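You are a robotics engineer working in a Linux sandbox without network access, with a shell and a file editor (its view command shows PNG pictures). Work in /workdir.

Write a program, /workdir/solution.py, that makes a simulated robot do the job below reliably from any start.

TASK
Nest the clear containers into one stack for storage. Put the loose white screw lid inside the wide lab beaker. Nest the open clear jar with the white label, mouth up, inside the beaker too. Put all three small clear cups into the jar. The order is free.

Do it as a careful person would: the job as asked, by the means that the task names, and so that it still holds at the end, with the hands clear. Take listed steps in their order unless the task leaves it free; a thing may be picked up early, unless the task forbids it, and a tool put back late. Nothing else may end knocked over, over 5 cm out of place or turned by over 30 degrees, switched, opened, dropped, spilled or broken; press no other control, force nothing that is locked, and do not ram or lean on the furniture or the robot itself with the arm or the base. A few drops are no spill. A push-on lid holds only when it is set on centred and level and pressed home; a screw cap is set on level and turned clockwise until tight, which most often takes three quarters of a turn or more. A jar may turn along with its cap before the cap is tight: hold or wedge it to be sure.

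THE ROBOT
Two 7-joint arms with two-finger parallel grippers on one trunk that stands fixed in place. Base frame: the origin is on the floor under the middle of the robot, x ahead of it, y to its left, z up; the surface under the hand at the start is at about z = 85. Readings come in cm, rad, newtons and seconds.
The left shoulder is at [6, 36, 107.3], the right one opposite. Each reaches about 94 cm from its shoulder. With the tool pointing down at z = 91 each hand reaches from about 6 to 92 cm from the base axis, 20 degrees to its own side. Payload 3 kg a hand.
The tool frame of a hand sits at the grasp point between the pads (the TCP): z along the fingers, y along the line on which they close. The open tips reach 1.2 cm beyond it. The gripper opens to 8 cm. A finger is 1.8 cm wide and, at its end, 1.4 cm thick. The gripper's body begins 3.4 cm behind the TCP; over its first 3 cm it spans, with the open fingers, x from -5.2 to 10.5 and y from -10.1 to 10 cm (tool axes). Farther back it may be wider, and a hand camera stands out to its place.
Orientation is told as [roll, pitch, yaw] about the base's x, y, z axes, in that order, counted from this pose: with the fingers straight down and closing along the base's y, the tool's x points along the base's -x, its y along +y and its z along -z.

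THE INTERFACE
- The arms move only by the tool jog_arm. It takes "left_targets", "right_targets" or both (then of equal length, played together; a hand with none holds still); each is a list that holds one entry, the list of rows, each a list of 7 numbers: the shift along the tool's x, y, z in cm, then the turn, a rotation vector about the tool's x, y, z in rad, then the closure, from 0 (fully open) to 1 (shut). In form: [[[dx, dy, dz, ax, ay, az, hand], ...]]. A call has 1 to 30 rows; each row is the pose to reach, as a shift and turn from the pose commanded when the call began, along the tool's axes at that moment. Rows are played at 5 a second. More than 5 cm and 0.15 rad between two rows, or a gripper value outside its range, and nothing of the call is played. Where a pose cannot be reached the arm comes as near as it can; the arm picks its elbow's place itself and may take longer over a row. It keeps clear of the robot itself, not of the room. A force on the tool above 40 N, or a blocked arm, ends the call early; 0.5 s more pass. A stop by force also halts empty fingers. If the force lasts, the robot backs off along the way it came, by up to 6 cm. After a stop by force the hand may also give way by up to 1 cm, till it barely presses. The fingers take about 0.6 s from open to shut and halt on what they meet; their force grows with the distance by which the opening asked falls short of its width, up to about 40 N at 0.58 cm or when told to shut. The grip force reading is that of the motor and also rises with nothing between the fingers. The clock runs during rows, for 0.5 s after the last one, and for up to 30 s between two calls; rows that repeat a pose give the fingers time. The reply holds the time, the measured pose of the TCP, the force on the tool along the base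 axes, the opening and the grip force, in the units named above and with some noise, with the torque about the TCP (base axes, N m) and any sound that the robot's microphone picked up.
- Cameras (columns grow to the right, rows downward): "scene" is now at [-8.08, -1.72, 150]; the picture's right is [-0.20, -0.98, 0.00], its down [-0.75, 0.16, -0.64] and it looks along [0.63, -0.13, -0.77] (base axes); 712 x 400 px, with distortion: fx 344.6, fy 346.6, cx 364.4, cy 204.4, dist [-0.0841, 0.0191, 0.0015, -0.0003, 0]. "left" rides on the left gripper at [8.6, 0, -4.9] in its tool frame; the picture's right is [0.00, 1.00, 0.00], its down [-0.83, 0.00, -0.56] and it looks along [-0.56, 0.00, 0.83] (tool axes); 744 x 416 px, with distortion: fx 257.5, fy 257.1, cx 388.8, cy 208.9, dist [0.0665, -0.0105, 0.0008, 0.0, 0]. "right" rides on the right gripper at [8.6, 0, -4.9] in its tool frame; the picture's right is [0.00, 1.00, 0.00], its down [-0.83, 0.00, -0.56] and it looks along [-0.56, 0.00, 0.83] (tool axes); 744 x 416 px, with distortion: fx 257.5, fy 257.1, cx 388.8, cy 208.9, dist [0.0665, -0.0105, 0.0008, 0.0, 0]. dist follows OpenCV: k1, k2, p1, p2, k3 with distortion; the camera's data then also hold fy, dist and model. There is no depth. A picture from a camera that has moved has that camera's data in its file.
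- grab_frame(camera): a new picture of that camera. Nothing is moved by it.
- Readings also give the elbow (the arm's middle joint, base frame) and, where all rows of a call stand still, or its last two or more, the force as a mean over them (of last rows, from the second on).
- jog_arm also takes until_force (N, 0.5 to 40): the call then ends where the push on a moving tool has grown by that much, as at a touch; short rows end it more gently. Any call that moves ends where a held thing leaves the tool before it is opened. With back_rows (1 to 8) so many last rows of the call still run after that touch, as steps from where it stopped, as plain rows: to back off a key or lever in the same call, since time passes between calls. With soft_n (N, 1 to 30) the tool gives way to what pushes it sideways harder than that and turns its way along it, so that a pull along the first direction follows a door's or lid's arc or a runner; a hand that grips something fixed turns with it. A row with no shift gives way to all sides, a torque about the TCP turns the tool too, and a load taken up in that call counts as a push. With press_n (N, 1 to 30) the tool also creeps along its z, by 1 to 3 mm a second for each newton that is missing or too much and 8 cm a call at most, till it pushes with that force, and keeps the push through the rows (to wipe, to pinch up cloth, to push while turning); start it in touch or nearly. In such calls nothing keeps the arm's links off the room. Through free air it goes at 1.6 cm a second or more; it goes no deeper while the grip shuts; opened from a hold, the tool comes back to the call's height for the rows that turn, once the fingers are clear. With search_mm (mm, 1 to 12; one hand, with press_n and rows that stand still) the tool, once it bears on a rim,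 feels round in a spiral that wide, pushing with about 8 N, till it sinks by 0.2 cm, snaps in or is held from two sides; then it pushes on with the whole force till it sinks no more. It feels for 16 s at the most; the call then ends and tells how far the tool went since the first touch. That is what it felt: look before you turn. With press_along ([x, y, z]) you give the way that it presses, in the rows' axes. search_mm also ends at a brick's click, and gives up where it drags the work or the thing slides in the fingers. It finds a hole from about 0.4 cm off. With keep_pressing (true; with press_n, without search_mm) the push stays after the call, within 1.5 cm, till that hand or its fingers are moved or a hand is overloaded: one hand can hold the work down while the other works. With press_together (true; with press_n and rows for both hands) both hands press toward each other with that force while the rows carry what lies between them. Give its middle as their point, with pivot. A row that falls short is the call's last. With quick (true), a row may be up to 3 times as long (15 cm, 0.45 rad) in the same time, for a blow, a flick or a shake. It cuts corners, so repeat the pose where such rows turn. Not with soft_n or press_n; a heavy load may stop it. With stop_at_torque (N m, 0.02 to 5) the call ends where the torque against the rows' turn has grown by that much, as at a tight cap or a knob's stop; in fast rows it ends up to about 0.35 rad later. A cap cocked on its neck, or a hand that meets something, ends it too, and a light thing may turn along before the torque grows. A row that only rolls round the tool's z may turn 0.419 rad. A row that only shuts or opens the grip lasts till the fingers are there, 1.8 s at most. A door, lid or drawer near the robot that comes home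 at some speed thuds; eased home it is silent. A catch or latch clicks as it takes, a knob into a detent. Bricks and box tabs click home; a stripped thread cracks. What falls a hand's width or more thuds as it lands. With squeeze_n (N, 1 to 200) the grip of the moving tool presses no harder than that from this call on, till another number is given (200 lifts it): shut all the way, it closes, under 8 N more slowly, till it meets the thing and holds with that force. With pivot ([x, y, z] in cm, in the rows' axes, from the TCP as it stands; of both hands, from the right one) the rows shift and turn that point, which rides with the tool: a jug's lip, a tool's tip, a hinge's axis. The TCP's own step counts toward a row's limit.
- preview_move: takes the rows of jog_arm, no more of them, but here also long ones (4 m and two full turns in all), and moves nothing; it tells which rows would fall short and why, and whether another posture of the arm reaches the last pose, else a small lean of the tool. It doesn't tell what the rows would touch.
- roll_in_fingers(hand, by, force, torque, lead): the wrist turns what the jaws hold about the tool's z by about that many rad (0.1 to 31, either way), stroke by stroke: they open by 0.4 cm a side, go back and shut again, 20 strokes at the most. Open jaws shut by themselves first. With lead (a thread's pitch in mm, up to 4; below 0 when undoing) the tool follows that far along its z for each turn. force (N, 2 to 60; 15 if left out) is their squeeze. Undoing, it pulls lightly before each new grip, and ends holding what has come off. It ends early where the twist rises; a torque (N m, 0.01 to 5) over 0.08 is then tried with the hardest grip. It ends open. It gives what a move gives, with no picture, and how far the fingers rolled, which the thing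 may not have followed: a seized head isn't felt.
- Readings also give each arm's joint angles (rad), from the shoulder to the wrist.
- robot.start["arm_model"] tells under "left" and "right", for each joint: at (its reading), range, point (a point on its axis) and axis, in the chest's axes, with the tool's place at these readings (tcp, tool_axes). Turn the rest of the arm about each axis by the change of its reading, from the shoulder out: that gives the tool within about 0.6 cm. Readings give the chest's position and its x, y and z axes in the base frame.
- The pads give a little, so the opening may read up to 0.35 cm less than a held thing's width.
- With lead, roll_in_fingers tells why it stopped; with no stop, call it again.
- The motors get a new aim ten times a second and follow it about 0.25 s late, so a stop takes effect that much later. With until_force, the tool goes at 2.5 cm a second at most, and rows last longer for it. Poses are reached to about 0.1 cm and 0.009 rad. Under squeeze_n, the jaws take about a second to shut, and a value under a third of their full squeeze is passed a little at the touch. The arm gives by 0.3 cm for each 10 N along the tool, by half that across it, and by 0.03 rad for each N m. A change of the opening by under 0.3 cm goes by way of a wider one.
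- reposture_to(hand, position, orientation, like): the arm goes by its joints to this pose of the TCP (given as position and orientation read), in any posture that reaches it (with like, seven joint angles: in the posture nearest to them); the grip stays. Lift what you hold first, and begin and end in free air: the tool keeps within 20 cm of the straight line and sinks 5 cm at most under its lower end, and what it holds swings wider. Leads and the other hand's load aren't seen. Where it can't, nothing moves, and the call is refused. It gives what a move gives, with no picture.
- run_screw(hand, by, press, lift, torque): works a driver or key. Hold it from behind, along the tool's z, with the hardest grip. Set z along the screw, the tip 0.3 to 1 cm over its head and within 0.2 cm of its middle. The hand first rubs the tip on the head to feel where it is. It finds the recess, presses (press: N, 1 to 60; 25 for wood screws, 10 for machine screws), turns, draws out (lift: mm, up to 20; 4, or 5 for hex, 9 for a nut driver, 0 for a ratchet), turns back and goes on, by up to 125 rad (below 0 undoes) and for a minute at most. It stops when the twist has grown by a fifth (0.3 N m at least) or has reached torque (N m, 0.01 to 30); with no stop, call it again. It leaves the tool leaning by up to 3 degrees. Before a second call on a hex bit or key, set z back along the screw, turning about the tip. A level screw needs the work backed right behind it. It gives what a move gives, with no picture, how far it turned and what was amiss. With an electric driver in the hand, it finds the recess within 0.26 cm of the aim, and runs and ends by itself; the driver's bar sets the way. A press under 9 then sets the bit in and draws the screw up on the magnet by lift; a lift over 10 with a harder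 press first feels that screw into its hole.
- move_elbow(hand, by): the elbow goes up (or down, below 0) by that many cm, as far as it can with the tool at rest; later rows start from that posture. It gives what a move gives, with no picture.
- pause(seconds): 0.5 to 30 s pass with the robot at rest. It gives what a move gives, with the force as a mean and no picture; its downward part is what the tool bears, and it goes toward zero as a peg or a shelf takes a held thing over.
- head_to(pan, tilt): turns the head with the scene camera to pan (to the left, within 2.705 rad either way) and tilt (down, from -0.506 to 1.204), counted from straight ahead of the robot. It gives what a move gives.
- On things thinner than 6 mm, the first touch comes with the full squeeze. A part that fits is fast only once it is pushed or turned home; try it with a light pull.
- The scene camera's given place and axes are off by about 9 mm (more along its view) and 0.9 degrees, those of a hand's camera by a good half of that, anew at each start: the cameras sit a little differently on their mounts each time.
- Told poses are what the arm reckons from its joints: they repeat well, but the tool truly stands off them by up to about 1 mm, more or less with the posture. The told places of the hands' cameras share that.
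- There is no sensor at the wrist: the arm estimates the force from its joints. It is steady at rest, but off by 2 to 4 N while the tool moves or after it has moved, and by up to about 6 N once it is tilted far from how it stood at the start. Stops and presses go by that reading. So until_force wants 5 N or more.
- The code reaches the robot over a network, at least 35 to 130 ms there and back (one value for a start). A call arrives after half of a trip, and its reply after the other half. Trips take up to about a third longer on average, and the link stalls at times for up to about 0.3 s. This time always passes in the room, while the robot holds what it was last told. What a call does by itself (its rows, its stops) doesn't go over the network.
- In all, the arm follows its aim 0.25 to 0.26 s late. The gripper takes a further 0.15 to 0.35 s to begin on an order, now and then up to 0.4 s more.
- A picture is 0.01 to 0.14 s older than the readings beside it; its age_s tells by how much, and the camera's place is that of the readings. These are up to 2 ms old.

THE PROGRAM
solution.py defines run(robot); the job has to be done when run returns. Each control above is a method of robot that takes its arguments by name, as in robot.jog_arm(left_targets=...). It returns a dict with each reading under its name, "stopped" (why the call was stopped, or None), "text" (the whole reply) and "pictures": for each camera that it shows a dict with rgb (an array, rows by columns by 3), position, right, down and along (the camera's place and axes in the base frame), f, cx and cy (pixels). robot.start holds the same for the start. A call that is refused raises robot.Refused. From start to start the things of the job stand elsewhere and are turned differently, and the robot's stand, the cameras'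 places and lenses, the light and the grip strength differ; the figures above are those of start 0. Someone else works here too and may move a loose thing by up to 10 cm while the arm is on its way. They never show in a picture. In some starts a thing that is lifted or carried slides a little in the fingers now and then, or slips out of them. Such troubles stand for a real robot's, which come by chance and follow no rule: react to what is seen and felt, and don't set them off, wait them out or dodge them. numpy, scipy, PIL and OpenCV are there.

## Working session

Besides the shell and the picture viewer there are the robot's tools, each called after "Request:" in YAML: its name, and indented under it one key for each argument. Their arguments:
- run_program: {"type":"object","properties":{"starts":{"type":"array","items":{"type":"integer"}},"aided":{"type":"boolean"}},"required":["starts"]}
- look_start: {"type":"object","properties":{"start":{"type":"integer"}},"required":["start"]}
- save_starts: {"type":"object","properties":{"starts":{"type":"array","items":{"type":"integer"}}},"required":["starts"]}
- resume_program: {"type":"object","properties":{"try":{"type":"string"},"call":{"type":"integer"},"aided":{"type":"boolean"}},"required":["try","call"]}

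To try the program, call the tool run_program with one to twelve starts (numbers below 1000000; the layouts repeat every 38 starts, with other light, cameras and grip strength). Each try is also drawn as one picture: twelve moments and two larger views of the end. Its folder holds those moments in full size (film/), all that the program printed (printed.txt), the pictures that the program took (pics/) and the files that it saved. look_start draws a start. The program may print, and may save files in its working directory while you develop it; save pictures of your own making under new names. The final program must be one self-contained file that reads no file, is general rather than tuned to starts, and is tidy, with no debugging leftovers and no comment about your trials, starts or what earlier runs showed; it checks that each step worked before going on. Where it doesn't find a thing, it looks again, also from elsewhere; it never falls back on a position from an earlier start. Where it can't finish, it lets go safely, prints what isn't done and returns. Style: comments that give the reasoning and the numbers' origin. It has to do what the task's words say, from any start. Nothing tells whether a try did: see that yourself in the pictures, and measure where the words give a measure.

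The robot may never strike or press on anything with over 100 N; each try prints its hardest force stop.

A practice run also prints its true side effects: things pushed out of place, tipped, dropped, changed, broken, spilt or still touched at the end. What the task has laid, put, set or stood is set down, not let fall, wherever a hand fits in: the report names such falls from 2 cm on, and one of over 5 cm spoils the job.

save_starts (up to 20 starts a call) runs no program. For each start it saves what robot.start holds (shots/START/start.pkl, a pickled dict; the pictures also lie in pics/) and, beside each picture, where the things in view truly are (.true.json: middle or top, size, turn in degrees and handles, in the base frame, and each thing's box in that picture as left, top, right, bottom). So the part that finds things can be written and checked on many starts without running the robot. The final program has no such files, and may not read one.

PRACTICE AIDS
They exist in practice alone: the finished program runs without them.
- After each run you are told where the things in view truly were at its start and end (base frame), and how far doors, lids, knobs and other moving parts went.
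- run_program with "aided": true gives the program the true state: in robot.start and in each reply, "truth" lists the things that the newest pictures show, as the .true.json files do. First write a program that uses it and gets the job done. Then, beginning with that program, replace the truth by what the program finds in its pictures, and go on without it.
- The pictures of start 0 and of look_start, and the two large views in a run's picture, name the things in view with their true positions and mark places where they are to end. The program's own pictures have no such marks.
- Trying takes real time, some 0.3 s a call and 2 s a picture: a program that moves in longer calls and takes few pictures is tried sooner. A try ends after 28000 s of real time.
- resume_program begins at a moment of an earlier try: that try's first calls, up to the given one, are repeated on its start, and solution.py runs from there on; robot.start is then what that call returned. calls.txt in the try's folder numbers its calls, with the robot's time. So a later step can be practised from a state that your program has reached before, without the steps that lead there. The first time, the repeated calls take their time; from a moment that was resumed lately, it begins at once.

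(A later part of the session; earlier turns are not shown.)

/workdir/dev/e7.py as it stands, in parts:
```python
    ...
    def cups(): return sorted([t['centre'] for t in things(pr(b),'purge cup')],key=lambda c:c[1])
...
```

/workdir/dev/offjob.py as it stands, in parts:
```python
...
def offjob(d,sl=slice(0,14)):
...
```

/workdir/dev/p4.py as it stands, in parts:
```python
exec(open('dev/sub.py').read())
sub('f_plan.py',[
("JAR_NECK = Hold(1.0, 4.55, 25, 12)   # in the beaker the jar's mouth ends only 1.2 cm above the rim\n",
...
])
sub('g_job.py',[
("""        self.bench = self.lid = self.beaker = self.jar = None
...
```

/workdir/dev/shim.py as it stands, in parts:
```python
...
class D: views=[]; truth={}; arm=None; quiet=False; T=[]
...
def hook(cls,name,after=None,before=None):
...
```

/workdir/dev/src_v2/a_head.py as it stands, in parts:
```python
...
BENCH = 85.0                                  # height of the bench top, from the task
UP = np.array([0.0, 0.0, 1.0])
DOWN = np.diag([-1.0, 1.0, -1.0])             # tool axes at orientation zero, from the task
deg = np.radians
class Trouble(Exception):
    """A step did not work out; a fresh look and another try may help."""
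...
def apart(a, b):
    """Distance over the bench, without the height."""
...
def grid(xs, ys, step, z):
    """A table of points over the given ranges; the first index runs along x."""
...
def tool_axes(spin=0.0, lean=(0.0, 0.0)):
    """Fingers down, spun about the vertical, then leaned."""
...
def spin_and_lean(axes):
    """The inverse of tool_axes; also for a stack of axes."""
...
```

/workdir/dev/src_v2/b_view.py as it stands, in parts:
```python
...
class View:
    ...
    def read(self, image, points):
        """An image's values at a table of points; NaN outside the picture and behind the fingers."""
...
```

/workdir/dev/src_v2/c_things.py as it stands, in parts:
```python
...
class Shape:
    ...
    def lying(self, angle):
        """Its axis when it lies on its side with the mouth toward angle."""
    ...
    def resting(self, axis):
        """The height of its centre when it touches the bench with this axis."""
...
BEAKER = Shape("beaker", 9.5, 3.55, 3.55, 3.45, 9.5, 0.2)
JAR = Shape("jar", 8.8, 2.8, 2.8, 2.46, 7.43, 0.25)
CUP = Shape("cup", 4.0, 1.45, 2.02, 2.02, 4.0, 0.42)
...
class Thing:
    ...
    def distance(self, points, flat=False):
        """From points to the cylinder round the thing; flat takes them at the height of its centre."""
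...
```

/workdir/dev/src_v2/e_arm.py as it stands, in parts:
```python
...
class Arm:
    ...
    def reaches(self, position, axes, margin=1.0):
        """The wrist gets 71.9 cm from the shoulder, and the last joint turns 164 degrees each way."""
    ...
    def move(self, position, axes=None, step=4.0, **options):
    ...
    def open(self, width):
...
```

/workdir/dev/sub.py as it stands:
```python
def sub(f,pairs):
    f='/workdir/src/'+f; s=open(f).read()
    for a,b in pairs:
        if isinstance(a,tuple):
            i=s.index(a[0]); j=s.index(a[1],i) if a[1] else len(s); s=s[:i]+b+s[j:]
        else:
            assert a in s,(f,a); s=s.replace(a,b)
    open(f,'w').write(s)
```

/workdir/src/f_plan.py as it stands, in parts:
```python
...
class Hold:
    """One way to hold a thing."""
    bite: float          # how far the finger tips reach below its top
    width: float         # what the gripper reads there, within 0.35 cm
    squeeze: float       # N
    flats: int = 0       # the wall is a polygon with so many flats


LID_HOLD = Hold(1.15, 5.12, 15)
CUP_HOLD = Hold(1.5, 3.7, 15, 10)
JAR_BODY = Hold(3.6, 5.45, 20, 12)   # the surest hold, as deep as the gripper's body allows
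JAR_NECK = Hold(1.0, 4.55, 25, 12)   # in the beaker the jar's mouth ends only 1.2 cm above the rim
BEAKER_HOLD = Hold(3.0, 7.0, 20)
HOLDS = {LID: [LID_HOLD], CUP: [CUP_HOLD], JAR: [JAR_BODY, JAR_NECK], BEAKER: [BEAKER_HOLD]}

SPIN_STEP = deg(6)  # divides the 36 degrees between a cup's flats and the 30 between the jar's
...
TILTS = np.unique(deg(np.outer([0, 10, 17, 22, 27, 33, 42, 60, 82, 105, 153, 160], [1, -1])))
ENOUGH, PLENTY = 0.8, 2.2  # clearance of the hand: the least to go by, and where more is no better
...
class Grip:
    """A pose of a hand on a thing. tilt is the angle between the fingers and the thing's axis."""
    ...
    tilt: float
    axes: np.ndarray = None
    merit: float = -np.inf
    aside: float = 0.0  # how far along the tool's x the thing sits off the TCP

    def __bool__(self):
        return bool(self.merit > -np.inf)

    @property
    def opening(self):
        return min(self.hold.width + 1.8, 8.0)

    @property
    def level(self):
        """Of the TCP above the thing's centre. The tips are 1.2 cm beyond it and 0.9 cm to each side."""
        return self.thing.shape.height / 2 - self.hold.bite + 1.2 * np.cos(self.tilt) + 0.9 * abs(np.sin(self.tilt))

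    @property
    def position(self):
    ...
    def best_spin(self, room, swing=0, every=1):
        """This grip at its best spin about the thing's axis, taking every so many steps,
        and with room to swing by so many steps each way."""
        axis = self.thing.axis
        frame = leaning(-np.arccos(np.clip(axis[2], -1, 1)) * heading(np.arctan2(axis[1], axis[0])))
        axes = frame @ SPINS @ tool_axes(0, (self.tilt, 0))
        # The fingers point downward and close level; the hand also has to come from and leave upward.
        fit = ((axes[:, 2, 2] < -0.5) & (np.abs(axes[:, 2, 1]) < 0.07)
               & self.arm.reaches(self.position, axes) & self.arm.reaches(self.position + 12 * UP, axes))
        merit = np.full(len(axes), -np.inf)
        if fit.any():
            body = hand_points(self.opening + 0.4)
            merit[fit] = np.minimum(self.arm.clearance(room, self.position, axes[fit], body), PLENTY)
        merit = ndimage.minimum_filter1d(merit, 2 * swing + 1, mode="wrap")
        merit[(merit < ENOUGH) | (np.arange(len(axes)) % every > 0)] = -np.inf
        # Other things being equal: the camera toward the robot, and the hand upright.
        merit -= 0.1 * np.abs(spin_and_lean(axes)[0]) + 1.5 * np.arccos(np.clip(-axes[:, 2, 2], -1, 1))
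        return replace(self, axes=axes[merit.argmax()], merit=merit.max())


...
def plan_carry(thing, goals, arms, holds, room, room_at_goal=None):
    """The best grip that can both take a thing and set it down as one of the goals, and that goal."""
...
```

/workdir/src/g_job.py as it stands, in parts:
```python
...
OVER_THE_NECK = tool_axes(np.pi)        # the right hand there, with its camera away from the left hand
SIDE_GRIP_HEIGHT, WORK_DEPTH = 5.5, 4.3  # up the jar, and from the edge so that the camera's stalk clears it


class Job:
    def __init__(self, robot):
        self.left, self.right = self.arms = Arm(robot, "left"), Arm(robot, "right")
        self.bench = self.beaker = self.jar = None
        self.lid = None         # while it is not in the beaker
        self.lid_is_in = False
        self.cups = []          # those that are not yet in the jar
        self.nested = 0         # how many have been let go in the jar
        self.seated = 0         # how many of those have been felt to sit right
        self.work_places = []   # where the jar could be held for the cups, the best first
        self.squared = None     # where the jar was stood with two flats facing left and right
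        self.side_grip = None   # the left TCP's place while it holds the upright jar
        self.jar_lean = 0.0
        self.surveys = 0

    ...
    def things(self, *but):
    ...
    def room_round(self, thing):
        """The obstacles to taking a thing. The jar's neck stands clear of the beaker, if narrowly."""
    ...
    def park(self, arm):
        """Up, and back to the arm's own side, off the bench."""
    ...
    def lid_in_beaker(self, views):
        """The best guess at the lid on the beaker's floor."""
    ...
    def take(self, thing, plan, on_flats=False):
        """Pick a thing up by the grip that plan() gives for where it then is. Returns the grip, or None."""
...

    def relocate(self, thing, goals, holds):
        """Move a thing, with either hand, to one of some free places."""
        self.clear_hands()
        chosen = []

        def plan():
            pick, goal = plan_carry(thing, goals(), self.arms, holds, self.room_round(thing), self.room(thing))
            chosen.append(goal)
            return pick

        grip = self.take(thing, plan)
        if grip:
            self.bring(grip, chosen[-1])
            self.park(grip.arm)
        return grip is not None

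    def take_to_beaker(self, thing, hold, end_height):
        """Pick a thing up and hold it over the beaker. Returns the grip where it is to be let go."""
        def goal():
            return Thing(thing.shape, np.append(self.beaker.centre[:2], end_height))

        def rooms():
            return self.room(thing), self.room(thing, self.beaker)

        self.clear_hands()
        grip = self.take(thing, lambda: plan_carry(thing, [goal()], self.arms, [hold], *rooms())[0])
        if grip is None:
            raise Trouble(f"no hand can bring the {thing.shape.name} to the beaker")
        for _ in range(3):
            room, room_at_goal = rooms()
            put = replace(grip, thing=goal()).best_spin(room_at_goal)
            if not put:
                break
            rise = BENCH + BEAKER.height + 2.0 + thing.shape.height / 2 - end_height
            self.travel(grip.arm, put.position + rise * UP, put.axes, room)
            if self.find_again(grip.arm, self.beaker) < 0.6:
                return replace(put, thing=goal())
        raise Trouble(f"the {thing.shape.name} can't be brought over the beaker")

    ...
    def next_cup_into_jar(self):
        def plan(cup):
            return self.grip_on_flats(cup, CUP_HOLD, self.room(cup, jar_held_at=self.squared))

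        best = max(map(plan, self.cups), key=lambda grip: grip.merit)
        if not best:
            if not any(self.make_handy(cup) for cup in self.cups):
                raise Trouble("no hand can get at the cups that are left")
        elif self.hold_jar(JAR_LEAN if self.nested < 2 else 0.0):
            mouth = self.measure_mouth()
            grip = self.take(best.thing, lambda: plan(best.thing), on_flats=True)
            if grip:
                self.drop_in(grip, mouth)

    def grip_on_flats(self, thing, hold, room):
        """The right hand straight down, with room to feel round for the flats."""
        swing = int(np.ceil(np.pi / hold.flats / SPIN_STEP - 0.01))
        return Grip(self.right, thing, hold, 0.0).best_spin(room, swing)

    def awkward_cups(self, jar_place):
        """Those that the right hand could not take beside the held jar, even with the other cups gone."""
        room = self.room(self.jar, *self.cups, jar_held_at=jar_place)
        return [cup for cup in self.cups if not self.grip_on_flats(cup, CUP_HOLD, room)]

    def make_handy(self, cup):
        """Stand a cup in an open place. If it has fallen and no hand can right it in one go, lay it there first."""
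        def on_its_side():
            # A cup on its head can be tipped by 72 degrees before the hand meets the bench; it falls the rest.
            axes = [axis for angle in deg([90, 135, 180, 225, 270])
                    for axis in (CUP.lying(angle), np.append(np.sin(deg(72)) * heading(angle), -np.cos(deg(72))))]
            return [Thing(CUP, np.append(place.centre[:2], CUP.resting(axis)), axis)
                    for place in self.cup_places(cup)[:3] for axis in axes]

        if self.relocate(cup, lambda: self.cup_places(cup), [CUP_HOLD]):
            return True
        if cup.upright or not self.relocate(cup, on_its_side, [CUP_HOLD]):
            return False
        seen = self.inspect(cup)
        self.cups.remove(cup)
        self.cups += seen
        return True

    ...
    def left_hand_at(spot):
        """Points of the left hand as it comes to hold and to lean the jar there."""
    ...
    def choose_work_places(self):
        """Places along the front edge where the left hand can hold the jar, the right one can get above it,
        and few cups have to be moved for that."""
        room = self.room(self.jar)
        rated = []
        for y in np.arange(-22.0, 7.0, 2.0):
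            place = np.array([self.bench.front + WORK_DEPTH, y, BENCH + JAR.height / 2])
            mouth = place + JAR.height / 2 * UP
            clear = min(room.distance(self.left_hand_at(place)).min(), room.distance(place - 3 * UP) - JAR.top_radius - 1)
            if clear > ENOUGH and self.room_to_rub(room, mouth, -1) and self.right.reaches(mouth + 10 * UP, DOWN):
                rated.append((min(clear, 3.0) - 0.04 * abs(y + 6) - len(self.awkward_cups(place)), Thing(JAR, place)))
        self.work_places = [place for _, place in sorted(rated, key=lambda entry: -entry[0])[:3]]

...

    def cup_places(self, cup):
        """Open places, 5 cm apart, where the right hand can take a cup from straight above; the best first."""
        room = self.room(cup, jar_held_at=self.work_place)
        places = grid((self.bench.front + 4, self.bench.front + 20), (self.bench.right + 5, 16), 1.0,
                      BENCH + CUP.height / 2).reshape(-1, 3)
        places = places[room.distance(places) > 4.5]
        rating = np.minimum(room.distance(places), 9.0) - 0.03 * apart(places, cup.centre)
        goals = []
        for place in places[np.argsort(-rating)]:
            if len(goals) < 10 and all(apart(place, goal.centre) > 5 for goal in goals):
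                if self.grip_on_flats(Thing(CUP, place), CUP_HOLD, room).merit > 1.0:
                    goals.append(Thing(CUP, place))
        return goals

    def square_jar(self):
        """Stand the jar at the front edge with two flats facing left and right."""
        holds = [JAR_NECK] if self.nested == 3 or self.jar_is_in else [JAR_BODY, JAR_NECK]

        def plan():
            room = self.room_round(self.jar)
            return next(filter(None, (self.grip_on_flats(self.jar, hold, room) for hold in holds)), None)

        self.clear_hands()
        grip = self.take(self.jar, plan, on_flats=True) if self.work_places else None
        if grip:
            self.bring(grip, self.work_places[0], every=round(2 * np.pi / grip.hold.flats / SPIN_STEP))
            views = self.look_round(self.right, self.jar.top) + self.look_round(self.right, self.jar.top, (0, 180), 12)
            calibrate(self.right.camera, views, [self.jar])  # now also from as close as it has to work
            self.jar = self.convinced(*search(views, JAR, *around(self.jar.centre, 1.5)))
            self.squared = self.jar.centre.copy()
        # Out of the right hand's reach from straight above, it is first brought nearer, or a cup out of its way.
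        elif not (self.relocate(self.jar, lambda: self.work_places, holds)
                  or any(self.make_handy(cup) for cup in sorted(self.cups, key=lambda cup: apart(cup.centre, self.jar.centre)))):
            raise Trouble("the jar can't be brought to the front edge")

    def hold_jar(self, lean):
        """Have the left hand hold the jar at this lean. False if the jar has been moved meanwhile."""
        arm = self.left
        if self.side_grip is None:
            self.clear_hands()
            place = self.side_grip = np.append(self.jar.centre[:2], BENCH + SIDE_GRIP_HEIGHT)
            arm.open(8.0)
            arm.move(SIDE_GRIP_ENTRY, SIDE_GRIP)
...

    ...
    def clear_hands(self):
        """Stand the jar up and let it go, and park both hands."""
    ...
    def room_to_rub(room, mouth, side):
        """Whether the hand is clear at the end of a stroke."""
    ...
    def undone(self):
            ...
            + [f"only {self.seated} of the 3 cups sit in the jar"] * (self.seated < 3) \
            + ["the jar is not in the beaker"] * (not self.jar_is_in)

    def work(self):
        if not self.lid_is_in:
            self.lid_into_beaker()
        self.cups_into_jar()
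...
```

```bash
cd /workdir; cat runs/073_start0/printed.txt | cut -c1-250; cat runs/073_start7/printed.txt | cut -c1-250;  cat runs/072_start8/printed.txt | cut -c1-250; grep -n "grab_frame" runs/073_start0/calls.txt | sed -n 20,28p | cut -c1-100; cat dev/xbase.py; cat dev/shim.py
```

```text
stock l(66,-8)e-3+1+5s78 b(65,3)e+16+9+5s69 j(63,16)e-5-2+0s74 c(72,-24)e-1-4+0s84 c(73,-13)e-1-1+0s83 c(71,13)e-3+1+0s74
 103 lid l t0 ;Looking again: the lid is not to be seen
stock l(64,3)e-2-3+5s61 b(65,3)e+16+9+5s69 j(63,16)e-5-0+0s72 c(73,-13)e-1-1+0s84 c(72,-24)e-1-8+0s82 c(71,13)e-1+3+0s77
 184 cup l t17 ; 228 jar r t0 yaw+0; 274 cup r t0 ; 334 cup r t0 yaw+0; mouth j(65,-18)e-12+12+0; seat 87.6; mouth j(65,-19)e-4+16+4; 412 cup r t0 yaw+0; mouth j(65,-18)e-8+10-2; neck 87.4 91.1; seat 87.4 90.1; mouth j(65,-18)e-6+10-2; 518 cup r t0 y
Done.
stock l(61,-8)e+6+9+5s80 b(75,-7)e+13+18+5s69 j(66,11)e+3+9+0s73 c(63,-30)e+7+1+0s86 c(58,7)e+11+14+0s65 c(79,-35)e+12+4+0s58
 103 lid r t0 ;Looking again: the lid is not to be seen
stock l(75,-7)e-1+11+5s59 b(75,-7)e+13+20+5s67 j(66,11)e+1+9+0s73 c(63,-30)e+9+2+0s85 c(58,7)e+11+12+0s67 c(79,-35)e+10-2+0s56
 185 cup r t0 ; 224 jar r t0 yaw+0; 304 cup r t0 yaw-2; seat 87.5; 375 cup r t0 yaw-2; neck 87.4 91.2; seat 87.6 90.3; 479 cup r t0 yaw+2; seat 87.4 90.1 92.7; 533 jar r t0 ;stock b(75,-7)e+13+18+5s67 j(75,-7)e+2+13+0s54
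Done.
stock l(71,2)e-12-5+5s74 b(71,20)e-27+2+5s70 j(88,-6)e-13-2+0s65 c(76,-12)e-5-6+0s82 c(77,-1)e-2-5+0s72 c(89,1)e-3-8+0s68
 105 lid l t0 ;Looking again: the left hand stopped: stopped in row 7 (left hand): the held thing left the tool; the commanded pose is now the measured one
stock l(71,8)e-14-3+5s77 b(71,20)e-29+2+5s68 j(88,-6)e-11-2+0s61 c(76,-12)e-5-12+0s82 c(83,-4)e-2-10+0s71 c(89,1)e+1-10+0s67
 176 lid l t0 ;Looking again: the lid is not to be seen
stock l(71,20)e-14-9+5s68 b(71,20)e-27+2+5s70 j(88,-6)e-13-2+0s67 c(76,-12)e-7-6+0s81 c(83,-4)e-6-10+0s70 c(89,1)e-4-8+0s68
 258 cup r t22 ; 287 jar r t33 ;Looking again: the jar slipped in the fingers
stock l(71,20)e-16-8+5s67 b(71,20)e-29+2+5s69 j(89,-6)e-14-4+0s67 c(76,-12)e-5-8+0s83 c(72,-23)e+5-9+0s77 c(89,1)e-6-10+0s69
 365 jar r t33 ; 405 jar r t0 yaw+1; 484 cup r t0 yaw-2; seat 87.4; 555 cup r t0 ; 589 cup l t42 ; 656 cup r t0 yaw+0; mouth j(70,-4)e+3+11+0; neck 87.5 91.5; neck 87.6 91.2; neck 87.4 91.1; seat 87.5 90.2; 811 cup r t0 yaw+0; seat 87.4 90.1 92.7; 87
Done.
82:82 144.2 s grab_frame
96:96 187.1 s grab_frame
103:103 195.2 s grab_frame
109:109 201.8 s grab_frame
115:115 207.6 s grab_frame
123:123 216.7 s grab_frame
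126:126 220.4 s grab_frame
129:129 223.0 s grab_frame
132:132 227.4 s grab_frame
def truth(arm): return arm.robot.grab_frame(camera=arm.side).get('truth') or []
def state(arm,tag=''):
    T=truth(arm); J=[t for t in T if t['name']=='nozzle tip jar']
    if not J: print(tag,'no jar'); return
    J=J[0]; G=leaning((0,deg(J['tilt'])))
    C=sorted(((G.T@(np.array(t['centre'])-J['centre'])+[0,0,89.4],t) for t in T if t['name']=='purge cup' and apart(t['centre'],J['centre'])<3.5),key=lambda e:e[0][2])
    print(tag,'J%d '%J['tilt']+'|'.join('%+.0f%+.0f %.1f t%s y%d'%(*(c[:2]*10),c[2],t['tilt'],t['yaw']%36) for c,t in C))
    return np.array(J['centre']),[np.array(t['centre']) for c,t in C]
def pinch(R,mouth,a,depth=1.5,sq=6.,r=2.1,op=2.2,show=True):
    d=np.append(heading(deg(a)),0); sp=[s for s in (deg(a+90),deg(a-90))]; sp=min(sp,key=lambda s:abs(R.wrist_turn(s,mouth)-PREF)); ax=tool_axes(sp)
    R.move(mouth+r*d+3.0*UP,ax); R.open(op); R.move_exactly(mouth+r*d+2.0*UP,ax)
    t=R.feel(-(0.8+depth)*UP,step=0.5); w=R.shut(sq); f=R.force.round()
    if show: state(R,'  shut a%d t%d w%.2f f%s'%(a,t,w,f))
    R.open(op); R.move(mouth+r*d+3*UP,step=1.5); state(R,' a%d t%d w%.2f'%(a,t,w)); return w
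PREF=0.
def upright(L,J):
    tip=leaning((0,JAR_LEAN)); edge=J-tip@[0,2.8,4.4]; p0=edge+tip.T@(L.aim[0]-edge); a0=tip.T@L.aim[1]
    def at(a): t=leaning((0,deg(a))); return edge+t@(p0-edge),t@a0
    L.play([at(a) for a in (10,7,4,0)])
def release(L):
    L.open(8.0); L.shift(np.array([-11,0,2.]),step=2); L.move(SIDE_GRIP_ENTRY); L.move([45,38,120],DOWN)
def fpose(mouth,spin,depth,lean=(0,0),pad=0.95,op=4.0,piv=0.):
    ax=tool_axes(deg(spin),deg(np.array(lean,float))); return mouth-piv*UP+ax@[0,op/2+pad,depth-piv-1.2],ax


# ======== debug shim
import pickle,time
class D: views=[]; truth={}; arm=None; quiet=False; T=[]
NAMES={'lid':'lid','lab beaker':'beaker','nozzle tip jar':'jar','purge cup':'cup'}
def _look(self):
    self.play([self.aim]); r=self.robot.grab_frame(camera=self.side); p=r['pictures'][self.side]
    D.T=r.get('truth') or []; D.views.append((self.side,p,D.T,(self.position,self.axes,self.width)))
    for t in D.T: D.truth[(t['name'],tuple(t['centre']))]=t
    return View(p,self.camera,self.position,self.axes,self.width)
Arm.look=_look
def near(thing,T=None):
    c=[t for t in (T if T is not None else D.T) if NAMES.get(t['name'])==thing.shape.name]
    return min(c,key=lambda t:np.linalg.norm(thing.centre-t['centre'])) if c else None
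def err(thing,T=None):
    t=near(thing,T)
    return '%s(%.0f,%.0f)'%(thing.shape.name[0],*thing.centre[:2])+('' if t is None else 'e%+.0f%+.0f%+.0f'%tuple((thing.centre-t['centre'])*100))
def peek(arm):
    if AIDED: D.T=arm.robot.grab_frame(camera=arm.side).get('truth') or []
def stack(job):
    J=near(job.jar)
    if not J: return ''
    G=leaning((0,job.jar_lean)); C=sorted(((G.T@(np.array(t['centre'])-J['centre'])+[0,0,89.4],t) for t in D.T if t['name']=='purge cup' and np.linalg.norm(np.array(t['centre'])-J['centre'])<9 and t['centre'][2]>87.3),key=lambda e:e[0][2])
    return 'J%d/%d '%(J['tilt'],J['yaw']%30)+'|'.join('%+.0f%+.0f %.1f t%s y%d'%(*(c[:2]*10),c[2],t['tilt'],t['yaw']%36) for c,t in C)
def hook(cls,name,after=None,before=None):
    f=getattr(cls,name)
    def g(*a,**k):
        if before: before(*a,**k)
        r=f(*a,**k)
        if after: after(r,*a,**k)
        return r
    setattr(cls,name,g)
AIDED=False
TR=open('trace.txt','w'); _play=Arm.play
def play(a,poses,**k):
    import sys
    r=_play(a,poses,**k); f=sys._getframe(1); n=[]
    while f and len(n)<3:
        if f.f_code.co_name not in('g','try_move','move','play'): n.append(f.f_code.co_name)
        f=f.f_back
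    sp,l=spin_and_lean(a.axes)
    print(a.robot.calls,a.side[0],'%.2f %.2f %.2f s%.0f l%.0f,%.0f w%.2f f%.0f,%.0f,%.0f'%(*a.position,*np.degrees([sp,*l]),a.width,*a.force),'e%.0f'%np.degrees(a.swivel()),'<'.join(n),(r or '')[:60],file=TR,flush=True)
    return r
Arm.play=play
class Counted:
    def __init__(s,r): s.r=r; s.calls=0; s.start=r.start; s.Refused=r.Refused
    def __getattr__(s,n):
        def f(**k): s.calls+=1; return getattr(s.r,n)(**k)
        return f
exec(HOOKS)
_run=run
def run(robot):
    global AIDED
    AIDED='truth' in robot.start
    try: _run(Counted(robot))
    except SystemError as e: print('CUT',e)
    finally: pickle.dump(D.views,open('views.pkl','wb'))
```

View /workdir/runs/073_start0/pics/115_left.png

```text
The path /workdir/runs/073_start0/pics/115_left.png does not exist. Please provide a valid path.
```

```bash
cd /workdir; ls runs/073_start0/pics | grep png | sed -n 22,32p; cat > dev/t21.py <<'E'
exec(open('/workdir/dev/offjob.py').read())
import sys
for d in ('073_start0','073_start7','073_start2'):
    j,views=offjob('runs/'+d)
    for i in range(22,27):
        l=j.lid_in_beaker([views[i]]); print(d,i,views[i].position.round(1),l.centre.round(2),round(l.score,2))
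E
python3 dev/t21.py
```

```text
093_right.png
098_right.png
114_left.png
122_left.png
129_left.png
135_left.png
144_left.png
147_left.png
151_left.png
154_left.png
157_left.png
073_start0 22 [ 55.7   3.3 106.6] [64.5   3.37 86.15] 0.34
073_start0 23 [ 47.6  33.9 120.6] [64.54  3.37 86.15] 0.64
073_start0 24 [ 46.4  -5.9 120.3] [64.48  3.33 86.15] 0.6
073_start0 25 [ 49.    8.  116.9] [64.54  3.39 86.15] 0.54
073_start0 26 [ 68.5  31.7 122.6] [64.56  3.42 86.15] 0.61
073_start7 22 [ 66.3  -6.8 106.7] [75.04 -7.28 86.15] 0.35
073_start7 23 [ 47.   34.  120.3] [75.09 -7.04 86.15] 0.43
073_start7 24 [ 45.8  -5.9 120. ] [75.06 -7.11 86.15] 0.6
073_start7 25 [ 48.5   7.9 116.5] [75.06 -7.08 86.15] 0.61
073_start7 26 [ 68.5  32.4 122.3] [75.07 -7.   86.15] 0.52
073_start2 22 [ 54.1   3.9 105.3] [62.53  4.19 86.15] 0.49
073_start2 23 [ 64.6  22.8 103.4] [62.62  4.27 86.15] 0.54
073_start2 24 [ 51.2 -11.8 103.7] [62.49  4.16 86.15] 0.63
073_start2 25 [ 67.9 -10.3 103.6] [62.46  4.12 86.15] 0.6
073_start2 26 [ 59.3 -18.4 103.6] [62.46  4.17 86.15] 0.6
```

```bash
cd /workdir; cat > dev/p5.py <<'E'
exec(open('dev/sub.py').read())
sub('g_job.py',[
(("    def take_to_beaker(self, thing, hold, end_height):","        for _ in range(3):\n            room, room_at_goal"),
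'''    def open_places(self, thing, away_from=None):
        """Places, 5 cm apart, where the right hand can take a thing from straight above; the most open first."""
        room, radius = self.room(thing, jar_held_at=self.work_place), thing.shape.top_radius
        places = grid((self.bench.front + radius + 2, self.bench.front + 20), (self.bench.right + radius + 3, 16), 1.0,
                      BENCH + thing.shape.height / 2).reshape(-1, 3)
        places = places[room.distance(places) > radius + 2.5]
        if away_from:
            places = places[apart(places, away_from.centre) > HINDERING]
        rating = np.minimum(room.distance(places), radius + 7) - 0.03 * apart(places, thing.centre)
        goals = []
        for place in places[np.argsort(-rating)]:
            goal = Thing(thing.shape, place)
            if len(goals) < 10 and all(apart(place, other.centre) > 5 for other in goals):
                if self.grip_from_above(goal, HOLDS[thing.shape][0], room).merit > 1.0:
                    goals.append(goal)
        return goals

    def grip_from_above(self, thing, hold, room):
        """The right hand straight down, with room to feel round for the flats."""
        swing = int(np.ceil(np.pi / hold.flats / SPIN_STEP - 0.01)) if hold.flats else 0
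        return Grip(self.right, thing, hold, 0.0).best_spin(room, swing)

    def make_room(self, thing):
        """Move a neighbour away from a thing that no hand can get at; first those whose going is enough."""
        def hinders_alone(other):
            room = self.room(thing, other)
            return any(Grip(arm, thing, HOLDS[thing.shape][-1], tilt).best_spin(room)
                       for arm in self.arms for tilt in TILTS)

        neighbours = [other for other in self.things(thing) if apart(other.centre, thing.centre) < HINDERING]
        neighbours.sort(key=lambda other: (not hinders_alone(other), apart(other.centre, thing.centre)))
        if not any(self.relocate(other, lambda: self.open_places(other, thing)) for other in neighbours):
            raise Trouble(f"no hand can get at the {thing.shape.name}")

    def take_to_beaker(self, thing, hold, end_height):
        """Pick a thing up and hold it over the beaker. Returns the grip where it is to be let go."""
        def goal():
            return Thing(thing.shape, np.append(self.beaker.centre[:2], end_height))

        def rooms():
            return self.room(thing), self.room(thing, self.beaker)

        self.clear_hands()
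        for _ in range(4):
            grip = self.take(thing, lambda: plan_carry(thing, [goal()], self.arms, [hold], *rooms())[0])
            if grip:
                break
            awkward = self.beaker if self.grip_from_above(thing, hold, self.room(thing)) else thing
            if not self.relocate(awkward, lambda: self.open_places(awkward)):
                self.make_room(awkward)
        else:
            raise Trouble(f"no hand can bring the {thing.shape.name} to the beaker")
'''),
('''    def relocate(self, thing, goals, holds):
        """Move a thing, with either hand, to one of some free places."""
        self.clear_hands()
        chosen = []
''','''    def holds(self, thing):
        """With the third cup in it or in the beaker, the jar can be held only by its neck."""
        return [JAR_NECK] if thing is self.jar and (self.nested == 3 or self.jar_is_in) else HOLDS[thing.shape]

    def relocate(self, thing, goals):
        """Move a thing, with either hand, to one of some free places. False if no hand can."""
        self.clear_hands()
        chosen = []
'''),
("plan_carry(thing, goals(), self.arms, holds, self.room_round(thing), self.room(thing))",
 "plan_carry(thing, goals(), self.arms, self.holds(thing),\n                                    self.room_round(thing), self.room(thing))"),
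(("    def grip_on_flats(self","    def awkward_cups"),""),
(("    def cup_places(self","    def square_jar"),""),
("grip_on_flats","grip_from_above"),
("self.cup_places(cup), [CUP_HOLD])","self.open_places(cup))"),
("self.cup_places(cup)","self.open_places(cup)"),
("on_its_side, [CUP_HOLD])","on_its_side)"),
('''                raise Trouble("no hand can get at the cups that are left")''','''                self.make_room(self.cups[0])'''),
('''        holds = [JAR_NECK] if self.nested == 3 or self.jar_is_in else [JAR_BODY, JAR_NECK]

        def plan():
            room = self.room_round(self.jar)
            return next(filter(None, (self.grip_from_above(self.jar, hold, room) for hold in holds)), None)
''','''        def plan():
            room = self.room_round(self.jar)
            return next(filter(None, (self.grip_from_above(self.jar, hold, room) for hold in self.holds(self.jar))), None)
'''),
(("        # Out of the right hand's reach from straight above","    def hold_jar"),
'''        elif not self.work_places:
            self.make_room(Thing(JAR, np.array([self.bench.front + WORK_DEPTH, -8.0, self.jar.centre[2]])))
        # Out of the right hand's reach from straight above, it is first brought nearer.
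        elif not self.relocate(self.jar, lambda: self.work_places):
            self.make_room(self.jar)

'''),
("SIDE_GRIP_HEIGHT, WORK_DEPTH = 5.5, 4.3  # up the jar, and from the edge so that the camera's stalk clears it\n",
 "SIDE_GRIP_HEIGHT, WORK_DEPTH = 5.5, 4.3  # up the jar, and from the edge so that the camera's stalk clears it\n"
 "HINDERING = 14.0                         # the hand spans 10 cm to each side, and the beaker's radius is 3.6\n"),
])
E
python3 dev/p5.py; grep -n "relocate(\|make_room(" src/g_job.py
```

```text
262:    def relocate(self, thing, goals):
301:    def make_room(self, thing):
310:        if not any(self.relocate(other, lambda: self.open_places(other, thing)) for other in neighbours):
327:            if not self.relocate(awkward, lambda: self.open_places(awkward)):
328:                self.make_room(awkward)
390:                self.make_room(self.cups[0])
411:        if self.relocate(cup, lambda: self.open_places(cup)):
413:        if cup.upright or not self.relocate(cup, on_its_side):
462:            self.make_room(Thing(JAR, np.array([self.bench.front + WORK_DEPTH, -8.0, self.jar.centre[2]])))
464:        elif not self.relocate(self.jar, lambda: self.work_places):
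465:            self.make_room(self.jar)
```

```bash
cd /workdir; grep -n "clear_hands" runs/073_start4/trace.txt | sed -n 1,40p | cut -c1-130 | tail -22; sed -n 425,450p runs/073_start4/calls.txt | cut -c1-60; cat dev/build.py
cat > dev/t22.py <<'E'
exec(open('/workdir/dev/offjob.py').read())
import time
j,views=offjob('runs/073_start4',slice(-14,None)); j.squared=j.jar.centre.copy()
cup=j.cups[0]
t=time.time(); G=j.open_places(j.beaker,cup); print([g.centre[:2].round() for g in G],time.time()-t)
p,g=plan_carry(j.beaker,G,j.arms,HOLDS[BEAKER],j.room(j.beaker)); print(p.arm.side,np.degrees(p.tilt),p.merit,g.centre,np.degrees(spin_and_lean(p.axes)[0]),time.time()-t)
j.beaker.centre=g.centre
p,g=plan_carry(cup,j.open_places(cup),j.arms,HOLDS[CUP],j.room(cup)); print(p.arm.side,np.degrees(p.tilt),p.merit,g.centre)
E
python3 dev/t22.py
```

```text
1:1 l 44.96 38.02 120.02 s0 l0,-0 w8.02 f0,-0,-1 e2 go_home<park<clear_hands 
2:2 r 44.99 -38.07 120.02 s0 l-0,0 w8.02 f1,2,1 e-3 go_home<park<clear_hands 
91:117 l 74.17 1.39 102.02 s-0 l17,0 w8.02 f-1,-2,-3 e11 travel<park<clear_hands 
92:118 l 45.00 37.94 102.00 s-0 l0,-0 w8.02 f-1,-1,-2 e-1 travel<park<clear_hands 
93:119 l 44.92 38.06 111.98 s-0 l0,-0 w8.02 f0,-1,-1 e-2 travel<park<clear_hands 
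94:120 l 44.99 38.02 120.03 s-0 l0,-0 w8.02 f0,-1,-2 e-2 go_home<park<clear_hands 
161:211 r 45.08 -38.06 105.83 s-0 l0,0 w7.94 f-0,-1,2 e5 travel<park<clear_hands 
162:212 r 45.09 -38.03 112.07 s0 l-0,0 w7.94 f1,2,2 e6 travel<park<clear_hands 
163:213 r 45.08 -37.97 120.04 s0 l-0,0 w7.94 f0,0,0 e6 go_home<park<clear_hands 
339:409 r 64.59 -7.94 102.06 s180 l0,0 w1.79 f-1,0,0 e-16 travel<park<clear_hands 
340:410 r 45.01 -38.09 101.98 s-0 l0,1 w1.79 f0,1,4 e11 travel<park<clear_hands 
341:411 r 44.97 -38.13 111.97 s0 l0,0 w1.79 f-1,0,2 e13 travel<park<clear_hands 
342:412 r 45.07 -38.15 119.96 s0 l-0,0 w1.79 f-1,1,2 e14 go_home<park<clear_hands 
343:414 l 64.64 -5.93 90.51 s0 l80,0 w7.98 f-1,-2,-4 e-91 open<clear_hands<relocate 
344:415 l 53.63 -5.89 92.46 s0 l80,0 w7.98 f-1,-4,-5 e-90 clear_hands<relocate<make_handy 
345:416 l 47.09 -0.03 109.96 s-0 l80,0 w7.98 f-2,-3,-5 e-74 clear_hands<relocate<make_handy 
346:417 l 44.91 37.79 120.22 s0 l0,0 w7.98 f-1,-1,-3 e-1 go_home<park<clear_hands 
425 651.5 s jog_arm
426 652.3 s jog_arm
427 652.3 s grab_frame
428 655.9 s jog_arm
429 656.6 s jog_arm
430 656.7 s grab_frame
431 659.7 s jog_arm
432 660.4 s jog_arm
433 660.5 s grab_frame
434 662.5 s jog_arm
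435 663.2 s jog_arm
436 663.3 s grab_frame
437 664.8 s jog_arm
438 665.5 s jog_arm
439 665.6 s grab_frame
440 671.6 s jog_arm
441 673.0 s reposture_to
442 675.0 s jog_arm
443 676.3 s jog_arm
444 677.1 s jog_arm
445 677.1 s grab_frame
446 679.9 s jog_arm
447 680.7 s jog_arm
448 680.7 s grab_frame
449 682.3 s jog_arm
450 683.1 s jog_arm
import glob,sys
s=''.join(open(f).read() for f in sorted(glob.glob('/workdir/src/*.py')))
if len(sys.argv)>1: s+='\nHOOKS=%r\n'%''.join(open('/workdir/dev/%s.py'%h).read() for h in sys.argv[1:])+open('/workdir/dev/shim.py').read()
open('/workdir/solution.py','w').write(s); compile(s,'s','exec')
[array([ 78., -10.]), array([66., 13.]), array([ 67., -27.]), array([ 68., -32.]), array([ 69., -22.]), array([ 74., -14.]), array([67.,  8.]), array([ 73., -35.]), array([ 79., -15.]), array([ 72., -28.])] 0.7088656425476074
left 0.0 2.2 [65.85 13.05 89.75] -0.0 2.5111753940582275
left 10.0 1.9382006122008515 [75.32  0.52 87.  ]
```

```bash
cd /workdir; cat > dev/pre2.py <<'E'

def _pre(r,j,*a): j.nested=j.seated=2
hook(Job,'__init__',_pre)
E
sed -i "s/NAMES={/NAMES={/" dev/shim.py; python3 dev/build.py hooks pre2
```

```text
(no output)
```

Request:
resume_program:
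  try: "073_start4"
  call: 417
  aided: true

```text
start 4: the program ran to its end; ended at 1208 s after 363 calls; force stops 0; side effects: beaker was pushed out of place; picture: runs/074_start4/film.png
truly, at the start (base frame, cm): lid middle [66.0, -8.0, 85.7], turned -90.0 degrees; lab beaker middle [74.0, 1.4, 89.7], turned -3.0 degrees; nozzle tip jar middle [73.2, -8.7, 89.4], turned 96.0 degrees; purge cup middle [69.2, 14.0, 87.0], turned 50.0 degrees; purge cup middle [70.2, -16.8, 87.0], turned -63.0 degrees; purge cup middle [85.0, -5.0, 87.0], turned 146.0 degrees; nozzle tip middle [79.0, 23.0, 86.5], turned -90.0 degrees; nozzle tip middle [79.0, 19.5, 86.5], turned -90.0 degrees; nozzle tip middle [79.0, 16.0, 86.5], turned -90.0 degrees; nozzle tip middle [79.0, 12.5, 86.5], turned -90.0 degrees
truly, at the end (base frame, cm): lid middle [65.8, 13.0, 86.1], turned -90.0 degrees; lab beaker middle [65.6, 13.0, 89.7], turned -3.0 degrees; nozzle tip jar middle [65.7, 13.0, 91.3], turned 45.0 degrees; purge cup middle [65.8, 13.0, 92.0], turned 90.0 degrees; purge cup middle [65.8, 13.0, 89.3], turned 158.0 degrees; purge cup middle [65.8, 13.0, 94.7], turned -15.0 degrees
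truly, parts that move: lab balance tare button slides from 0 (shut) to 2 (open) mm: -0 at the start, -0 to -0 on the way, -0 at the end; white print button slides from 0 (shut) to 4 (open) mm: -0 at the start, -0 to -0 on the way, -0 at the end; lab balance side door slides from 0 (shut) to 108 (open) mm: 0 at the start, 0 to 0 on the way, 0 at the end; printer power switch turns from 0 (shut) to 90 (open) degrees: 90 at the start, 90 to 90 on the way, 90 at the end; degreaser spray bottle trigger turns from 0 (shut) to 20 (open) degrees: -0 at the start, -0 to -0 on the way, -0 at the end
stock b(74,1)e+14+8+5s70 j(65,-6)e+2+11+0s64 c(81,4)e-14-7+0s68
 105 jar r t0 yaw-1; 152 beaker l t0 ; 184 cup l t10 ; 248 cup r t0 yaw+1; seat 87.4 90.1 92.7; 299 jar l t0 ;stock b(66,13)e+11+7+5s66 j(66,13)e-2+4+0s53
Done.
```

```bash
cd /workdir; cat > dev/p6.py <<'E'
exec(open('dev/sub.py').read())
sub('f_plan.py',[
("BEAKER_HOLD = Hold(3.0, 7.0, 20)\n","BEAKER_HOLD = Hold(3.0, 7.0, 20, may_turn=False)\n"),
("    flats: int = 0       # the wall is a polygon with so many flats\n",
 "    flats: int = 0       # the wall is a polygon with so many flats\n    may_turn: bool = True\n"),
("        merit[(merit < ENOUGH) | (np.arange(len(axes)) % every > 0)] = -np.inf\n",
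 "        skipped = np.arange(len(axes)) % (every if self.hold.may_turn else len(axes)) > 0\n"
 "        merit[(merit < ENOUGH) | skipped] = -np.inf\n"),
])
sub('g_job.py',[
("        self.lid_is_in = False\n","        self.lid_is_in = False\n        self.beaker_home = None  # the beaker as it stood, while it is set aside\n"),
(("    def make_room(self, thing):","    def take_to_beaker"),
'''    def dig_out(self, thing):
        """Stand a thing that no hand can get at in an open place, by moving a neighbour out of the way."""
        def hinders_alone(other):
            room = self.room(thing, other)
            return any(Grip(arm, thing, self.holds(thing)[-1], tilt).best_spin(room)
                       for arm in self.arms for tilt in TILTS)

        neighbours = [other for other in self.things(thing) if apart(other.centre, thing.centre) < HINDERING]
        for other in sorted(neighbours, key=lambda other: (not hinders_alone(other), apart(other.centre, thing.centre))):
            self.beaker_home = replace(other) if other is self.beaker else None
            if self.relocate(other, lambda: self.open_places(other, thing)):
                self.relocate(thing, lambda: self.open_places(thing, self.beaker_home))
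                self.put_beaker_back()
                return
        self.beaker_home = None
        raise Trouble(f"no hand can get at the {thing.shape.name}")

    def put_beaker_back(self):
        if self.beaker_home and apart(self.beaker_home.centre, self.beaker.centre) > 2:
            if not self.relocate(self.beaker, lambda: [self.beaker_home]):
                raise Trouble("the beaker can't be put back")
        self.beaker_home = None

'''),
("""            awkward = self.beaker if self.grip_from_above(thing, hold, self.room(thing)) else thing
            if not self.relocate(awkward, lambda: self.open_places(awkward)):
                self.make_room(awkward)
""","""            if not self.relocate(thing, lambda: self.open_places(thing)):
                self.dig_out(thing)
"""),
("        for _ in range(4):\n            grip = self.take(thing, lambda: plan_carry","        for _ in range(3):\n            grip = self.take(thing, lambda: plan_carry"),
("self.make_room(self.cups[0])","self.dig_out(self.cups[0])"),
(("        elif not self.work_places:\n","        # Out of the right hand's reach"),""),
("self.make_room(self.jar)","self.dig_out(self.jar)"),
("        grip = self.take(self.jar, plan, on_flats=True) if self.work_places else None\n","        grip = self.take(self.jar, plan, on_flats=True)\n"),
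(("        room = self.room(self.jar)\n        rated = []","    @property\n    def work_place"),
'''        def rate(room):
            for y in np.arange(-22.0, 7.0, 2.0):
                place = np.array([self.bench.front + WORK_DEPTH, y, BENCH + JAR.height / 2])
                mouth = place + JAR.height / 2 * UP
                clear = min(room.distance(self.left_hand_at(place)).min(),
                            room.distance(place - 3 * UP) - JAR.top_radius - 1)
                if clear > ENOUGH and self.room_to_rub(room, mouth, -1) and self.right.reaches(mouth + 10 * UP, DOWN):
                    yield min(clear, 3.0) - 0.04 * abs(y + 6) - len(self.awkward_cups(place)), Thing(JAR, place)

        rated = list(rate(self.room(self.jar))) or list(rate(self.room(self.jar, *self.cups)))
        if not rated:
            raise Trouble("there is no place to hold the jar")
        self.work_places = [place for _, place in sorted(rated, key=lambda entry: -entry[0])[:3]]

'''),
("    def work(self):\n","    def work(self):\n        self.put_beaker_back()\n"),
('''            + ["the jar is not in the beaker"] * (not self.jar_is_in)''','''            + ["the jar is not in the beaker"] * (not self.jar_is_in) \\
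            + ["the beaker is not back at its place"] * bool(self.beaker_home)'''),
])
E
python3 dev/p6.py; python3 dev/build.py hooks pre2
```

```text
(no output)
```

Request:
resume_program:
  try: "073_start4"
  call: 417
  aided: true

```text
start 4: the program ran to its end; ended at 1250 s after 391 calls; force stops 0; side effects: none; picture: runs/075_start4/film.png
truly, at the start (base frame, cm): lid middle [66.0, -8.0, 85.7], turned -90.0 degrees; lab beaker middle [74.0, 1.4, 89.7], turned -3.0 degrees; nozzle tip jar middle [73.2, -8.7, 89.4], turned 96.0 degrees; purge cup middle [69.2, 14.0, 87.0], turned 50.0 degrees; purge cup middle [70.2, -16.8, 87.0], turned -63.0 degrees; purge cup middle [85.0, -5.0, 87.0], turned 146.0 degrees; nozzle tip middle [79.0, 23.0, 86.5], turned -90.0 degrees; nozzle tip middle [79.0, 19.5, 86.5], turned -90.0 degrees; nozzle tip middle [79.0, 16.0, 86.5], turned -90.0 degrees; nozzle tip middle [79.0, 12.5, 86.5], turned -90.0 degrees
truly, at the end (base frame, cm): lid middle [74.1, 1.5, 86.1], turned -90.0 degrees; lab beaker middle [73.9, 1.5, 89.7], turned -3.0 degrees; nozzle tip jar middle [74.0, 1.4, 91.3], turned 45.0 degrees; purge cup middle [74.1, 1.5, 92.0], turned 87.0 degrees; purge cup middle [74.1, 1.5, 89.3], turned 157.0 degrees; purge cup middle [74.1, 1.5, 94.7], turned 15.0 degrees
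truly, parts that move: lab balance tare button slides from 0 (shut) to 2 (open) mm: -0 at the start, -0 to -0 on the way, -0 at the end; white print button slides from 0 (shut) to 4 (open) mm: -0 at the start, -0 to -0 on the way, -0 at the end; lab balance side door slides from 0 (shut) to 108 (open) mm: 0 at the start, 0 to 0 on the way, 0 at the end; printer power switch turns from 0 (shut) to 90 (open) degrees: 90 at the start, 90 to 90 on the way, 90 at the end; degreaser spray bottle trigger turns from 0 (shut) to 20 (open) degrees: -0 at the start, -0 to -0 on the way, -0 at the end
stock b(74,1)e+12+6+5s68 j(65,-6)e-0+9+0s63 c(81,4)e-5+2+0s68
 105 jar r t0 yaw-1; 151 beaker l t0 ; 179 cup l t17 ; 209 beaker l t0 ; 272 cup r t0 yaw-0; seat 87.4 90.1 92.7; 328 jar l t0 ;stock b(74,2)e+7+4+5s70 j(74,2)e-7+13+0s59
Done.
```

```bash
cd /workdir; for d in runs/07[0-5]*; do echo "$d first_pic $(ls -tr --time-style=+%H:%M -l $d/pics | sed -n 2p | awk '{print $6}') sol $(date -r $d/solution.py +%H:%M) film $(date -r $d/film.png +%H:%M) calls $(wc -l < $d/calls.txt) pics $(ls $d/pics | grep -c png)"; done; nproc; uptime
```

```text
runs/070_start1 first_pic 00:00 sol 02:18 film 00:00 calls 1694 pics 165
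runs/070_start15 first_pic 00:00 sol 02:18 film 00:00 calls 1414 pics 142
runs/070_start19 first_pic 00:00 sol 02:19 film 00:00 calls 534 pics 75
runs/070_start26 first_pic 00:00 sol 02:18 film 00:00 calls 866 pics 107
runs/070_start6 first_pic 00:00 sol 02:19 film 00:00 calls 1087 pics 117
runs/070_start8 first_pic 00:00 sol 02:18 film 00:00 calls 2323 pics 291
runs/071_start19 first_pic  sol 04:09 film 00:00 calls 54 pics 0
runs/072_start15 first_pic 00:00 sol 04:16 film 00:00 calls 612 pics 83
runs/072_start26 first_pic 00:00 sol 04:16 film 00:00 calls 679 pics 98
runs/072_start8 first_pic 00:00 sol 04:16 film 00:00 calls 937 pics 133
runs/073_start0 first_pic 00:00 sol 05:01 film 00:00 calls 633 pics 93
runs/073_start10 first_pic 00:00 sol 05:01 film 00:00 calls 555 pics 79
runs/073_start2 first_pic 00:00 sol 05:01 film 00:00 calls 499 pics 75
runs/073_start3 first_pic 00:00 sol 05:01 film 00:00 calls 614 pics 92
runs/073_start4 first_pic 00:00 sol 05:01 film 00:00 calls 561 pics 96
runs/073_start5 first_pic 00:00 sol 05:01 film 00:00 calls 507 pics 75
runs/073_start7 first_pic 00:00 sol 05:01 film 00:00 calls 597 pics 90
runs/073_start9 first_pic 00:00 sol 05:01 film 00:00 calls 722 pics 102
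runs/074_start4 first_pic 00:00 sol 05:52 film 00:00 calls 780 pics 56
runs/075_start4 first_pic 00:00 sol 06:33 film 00:00 calls 808 pics 58
2
 06:55:21 up 15:35,  0 users,  load average: 0.37, 0.12, 0.08ls: cannot access 'runs/071_start19/pics': No such file or directory
ls: cannot access 'runs/071_start19/pics': No such file or directory
```

```bash
cd /workdir; cat > dev/fall.py <<'E'

MAXROUNDS=7
_work=Job.work
def work(j):
    if not getattr(D,'fell',0):
        D.fell=1
        for (bx,by),ang,drop in (((64.5,3),0,0),((62.5,4),215,0),((66,24),100,8)):
            if apart(j.beaker.centre,np.array([bx,by]))<1.2 and apart(j.jar.centre,np.array([65,14]))<4:
                cup=min(j.cups,key=lambda c:apart(c.centre,np.array([68,-20])))
                ax=CUP.lying(deg(ang))
                if drop:
                    g=j.take(cup,lambda:j.grip_from_above(cup,CUP_HOLD,j.room(cup)))
                    g.arm.move(g.arm.aim[0]+drop*UP,tool_axes(0,deg([25,30]))); g.arm.open(7.0); j.park(g.arm); ok='drop'
                else:
                    for a in (ang,ang+30,ang-30,ang+60,ang-60,ang+90):
                        ax=CUP.lying(deg(a))
                        ok=j.relocate(cup,lambda:[Thing(CUP,np.append(p.centre[:2],CUP.resting(ax)),ax) for p in j.open_places(cup)[:5]])
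                        if ok: ok=a; break
                raise Trouble('EXPERIMENT %s'%ok)
    _work(j)
Job.work=work
E
python3 dev/build.py hooks fall
```

```text
(no output)
```

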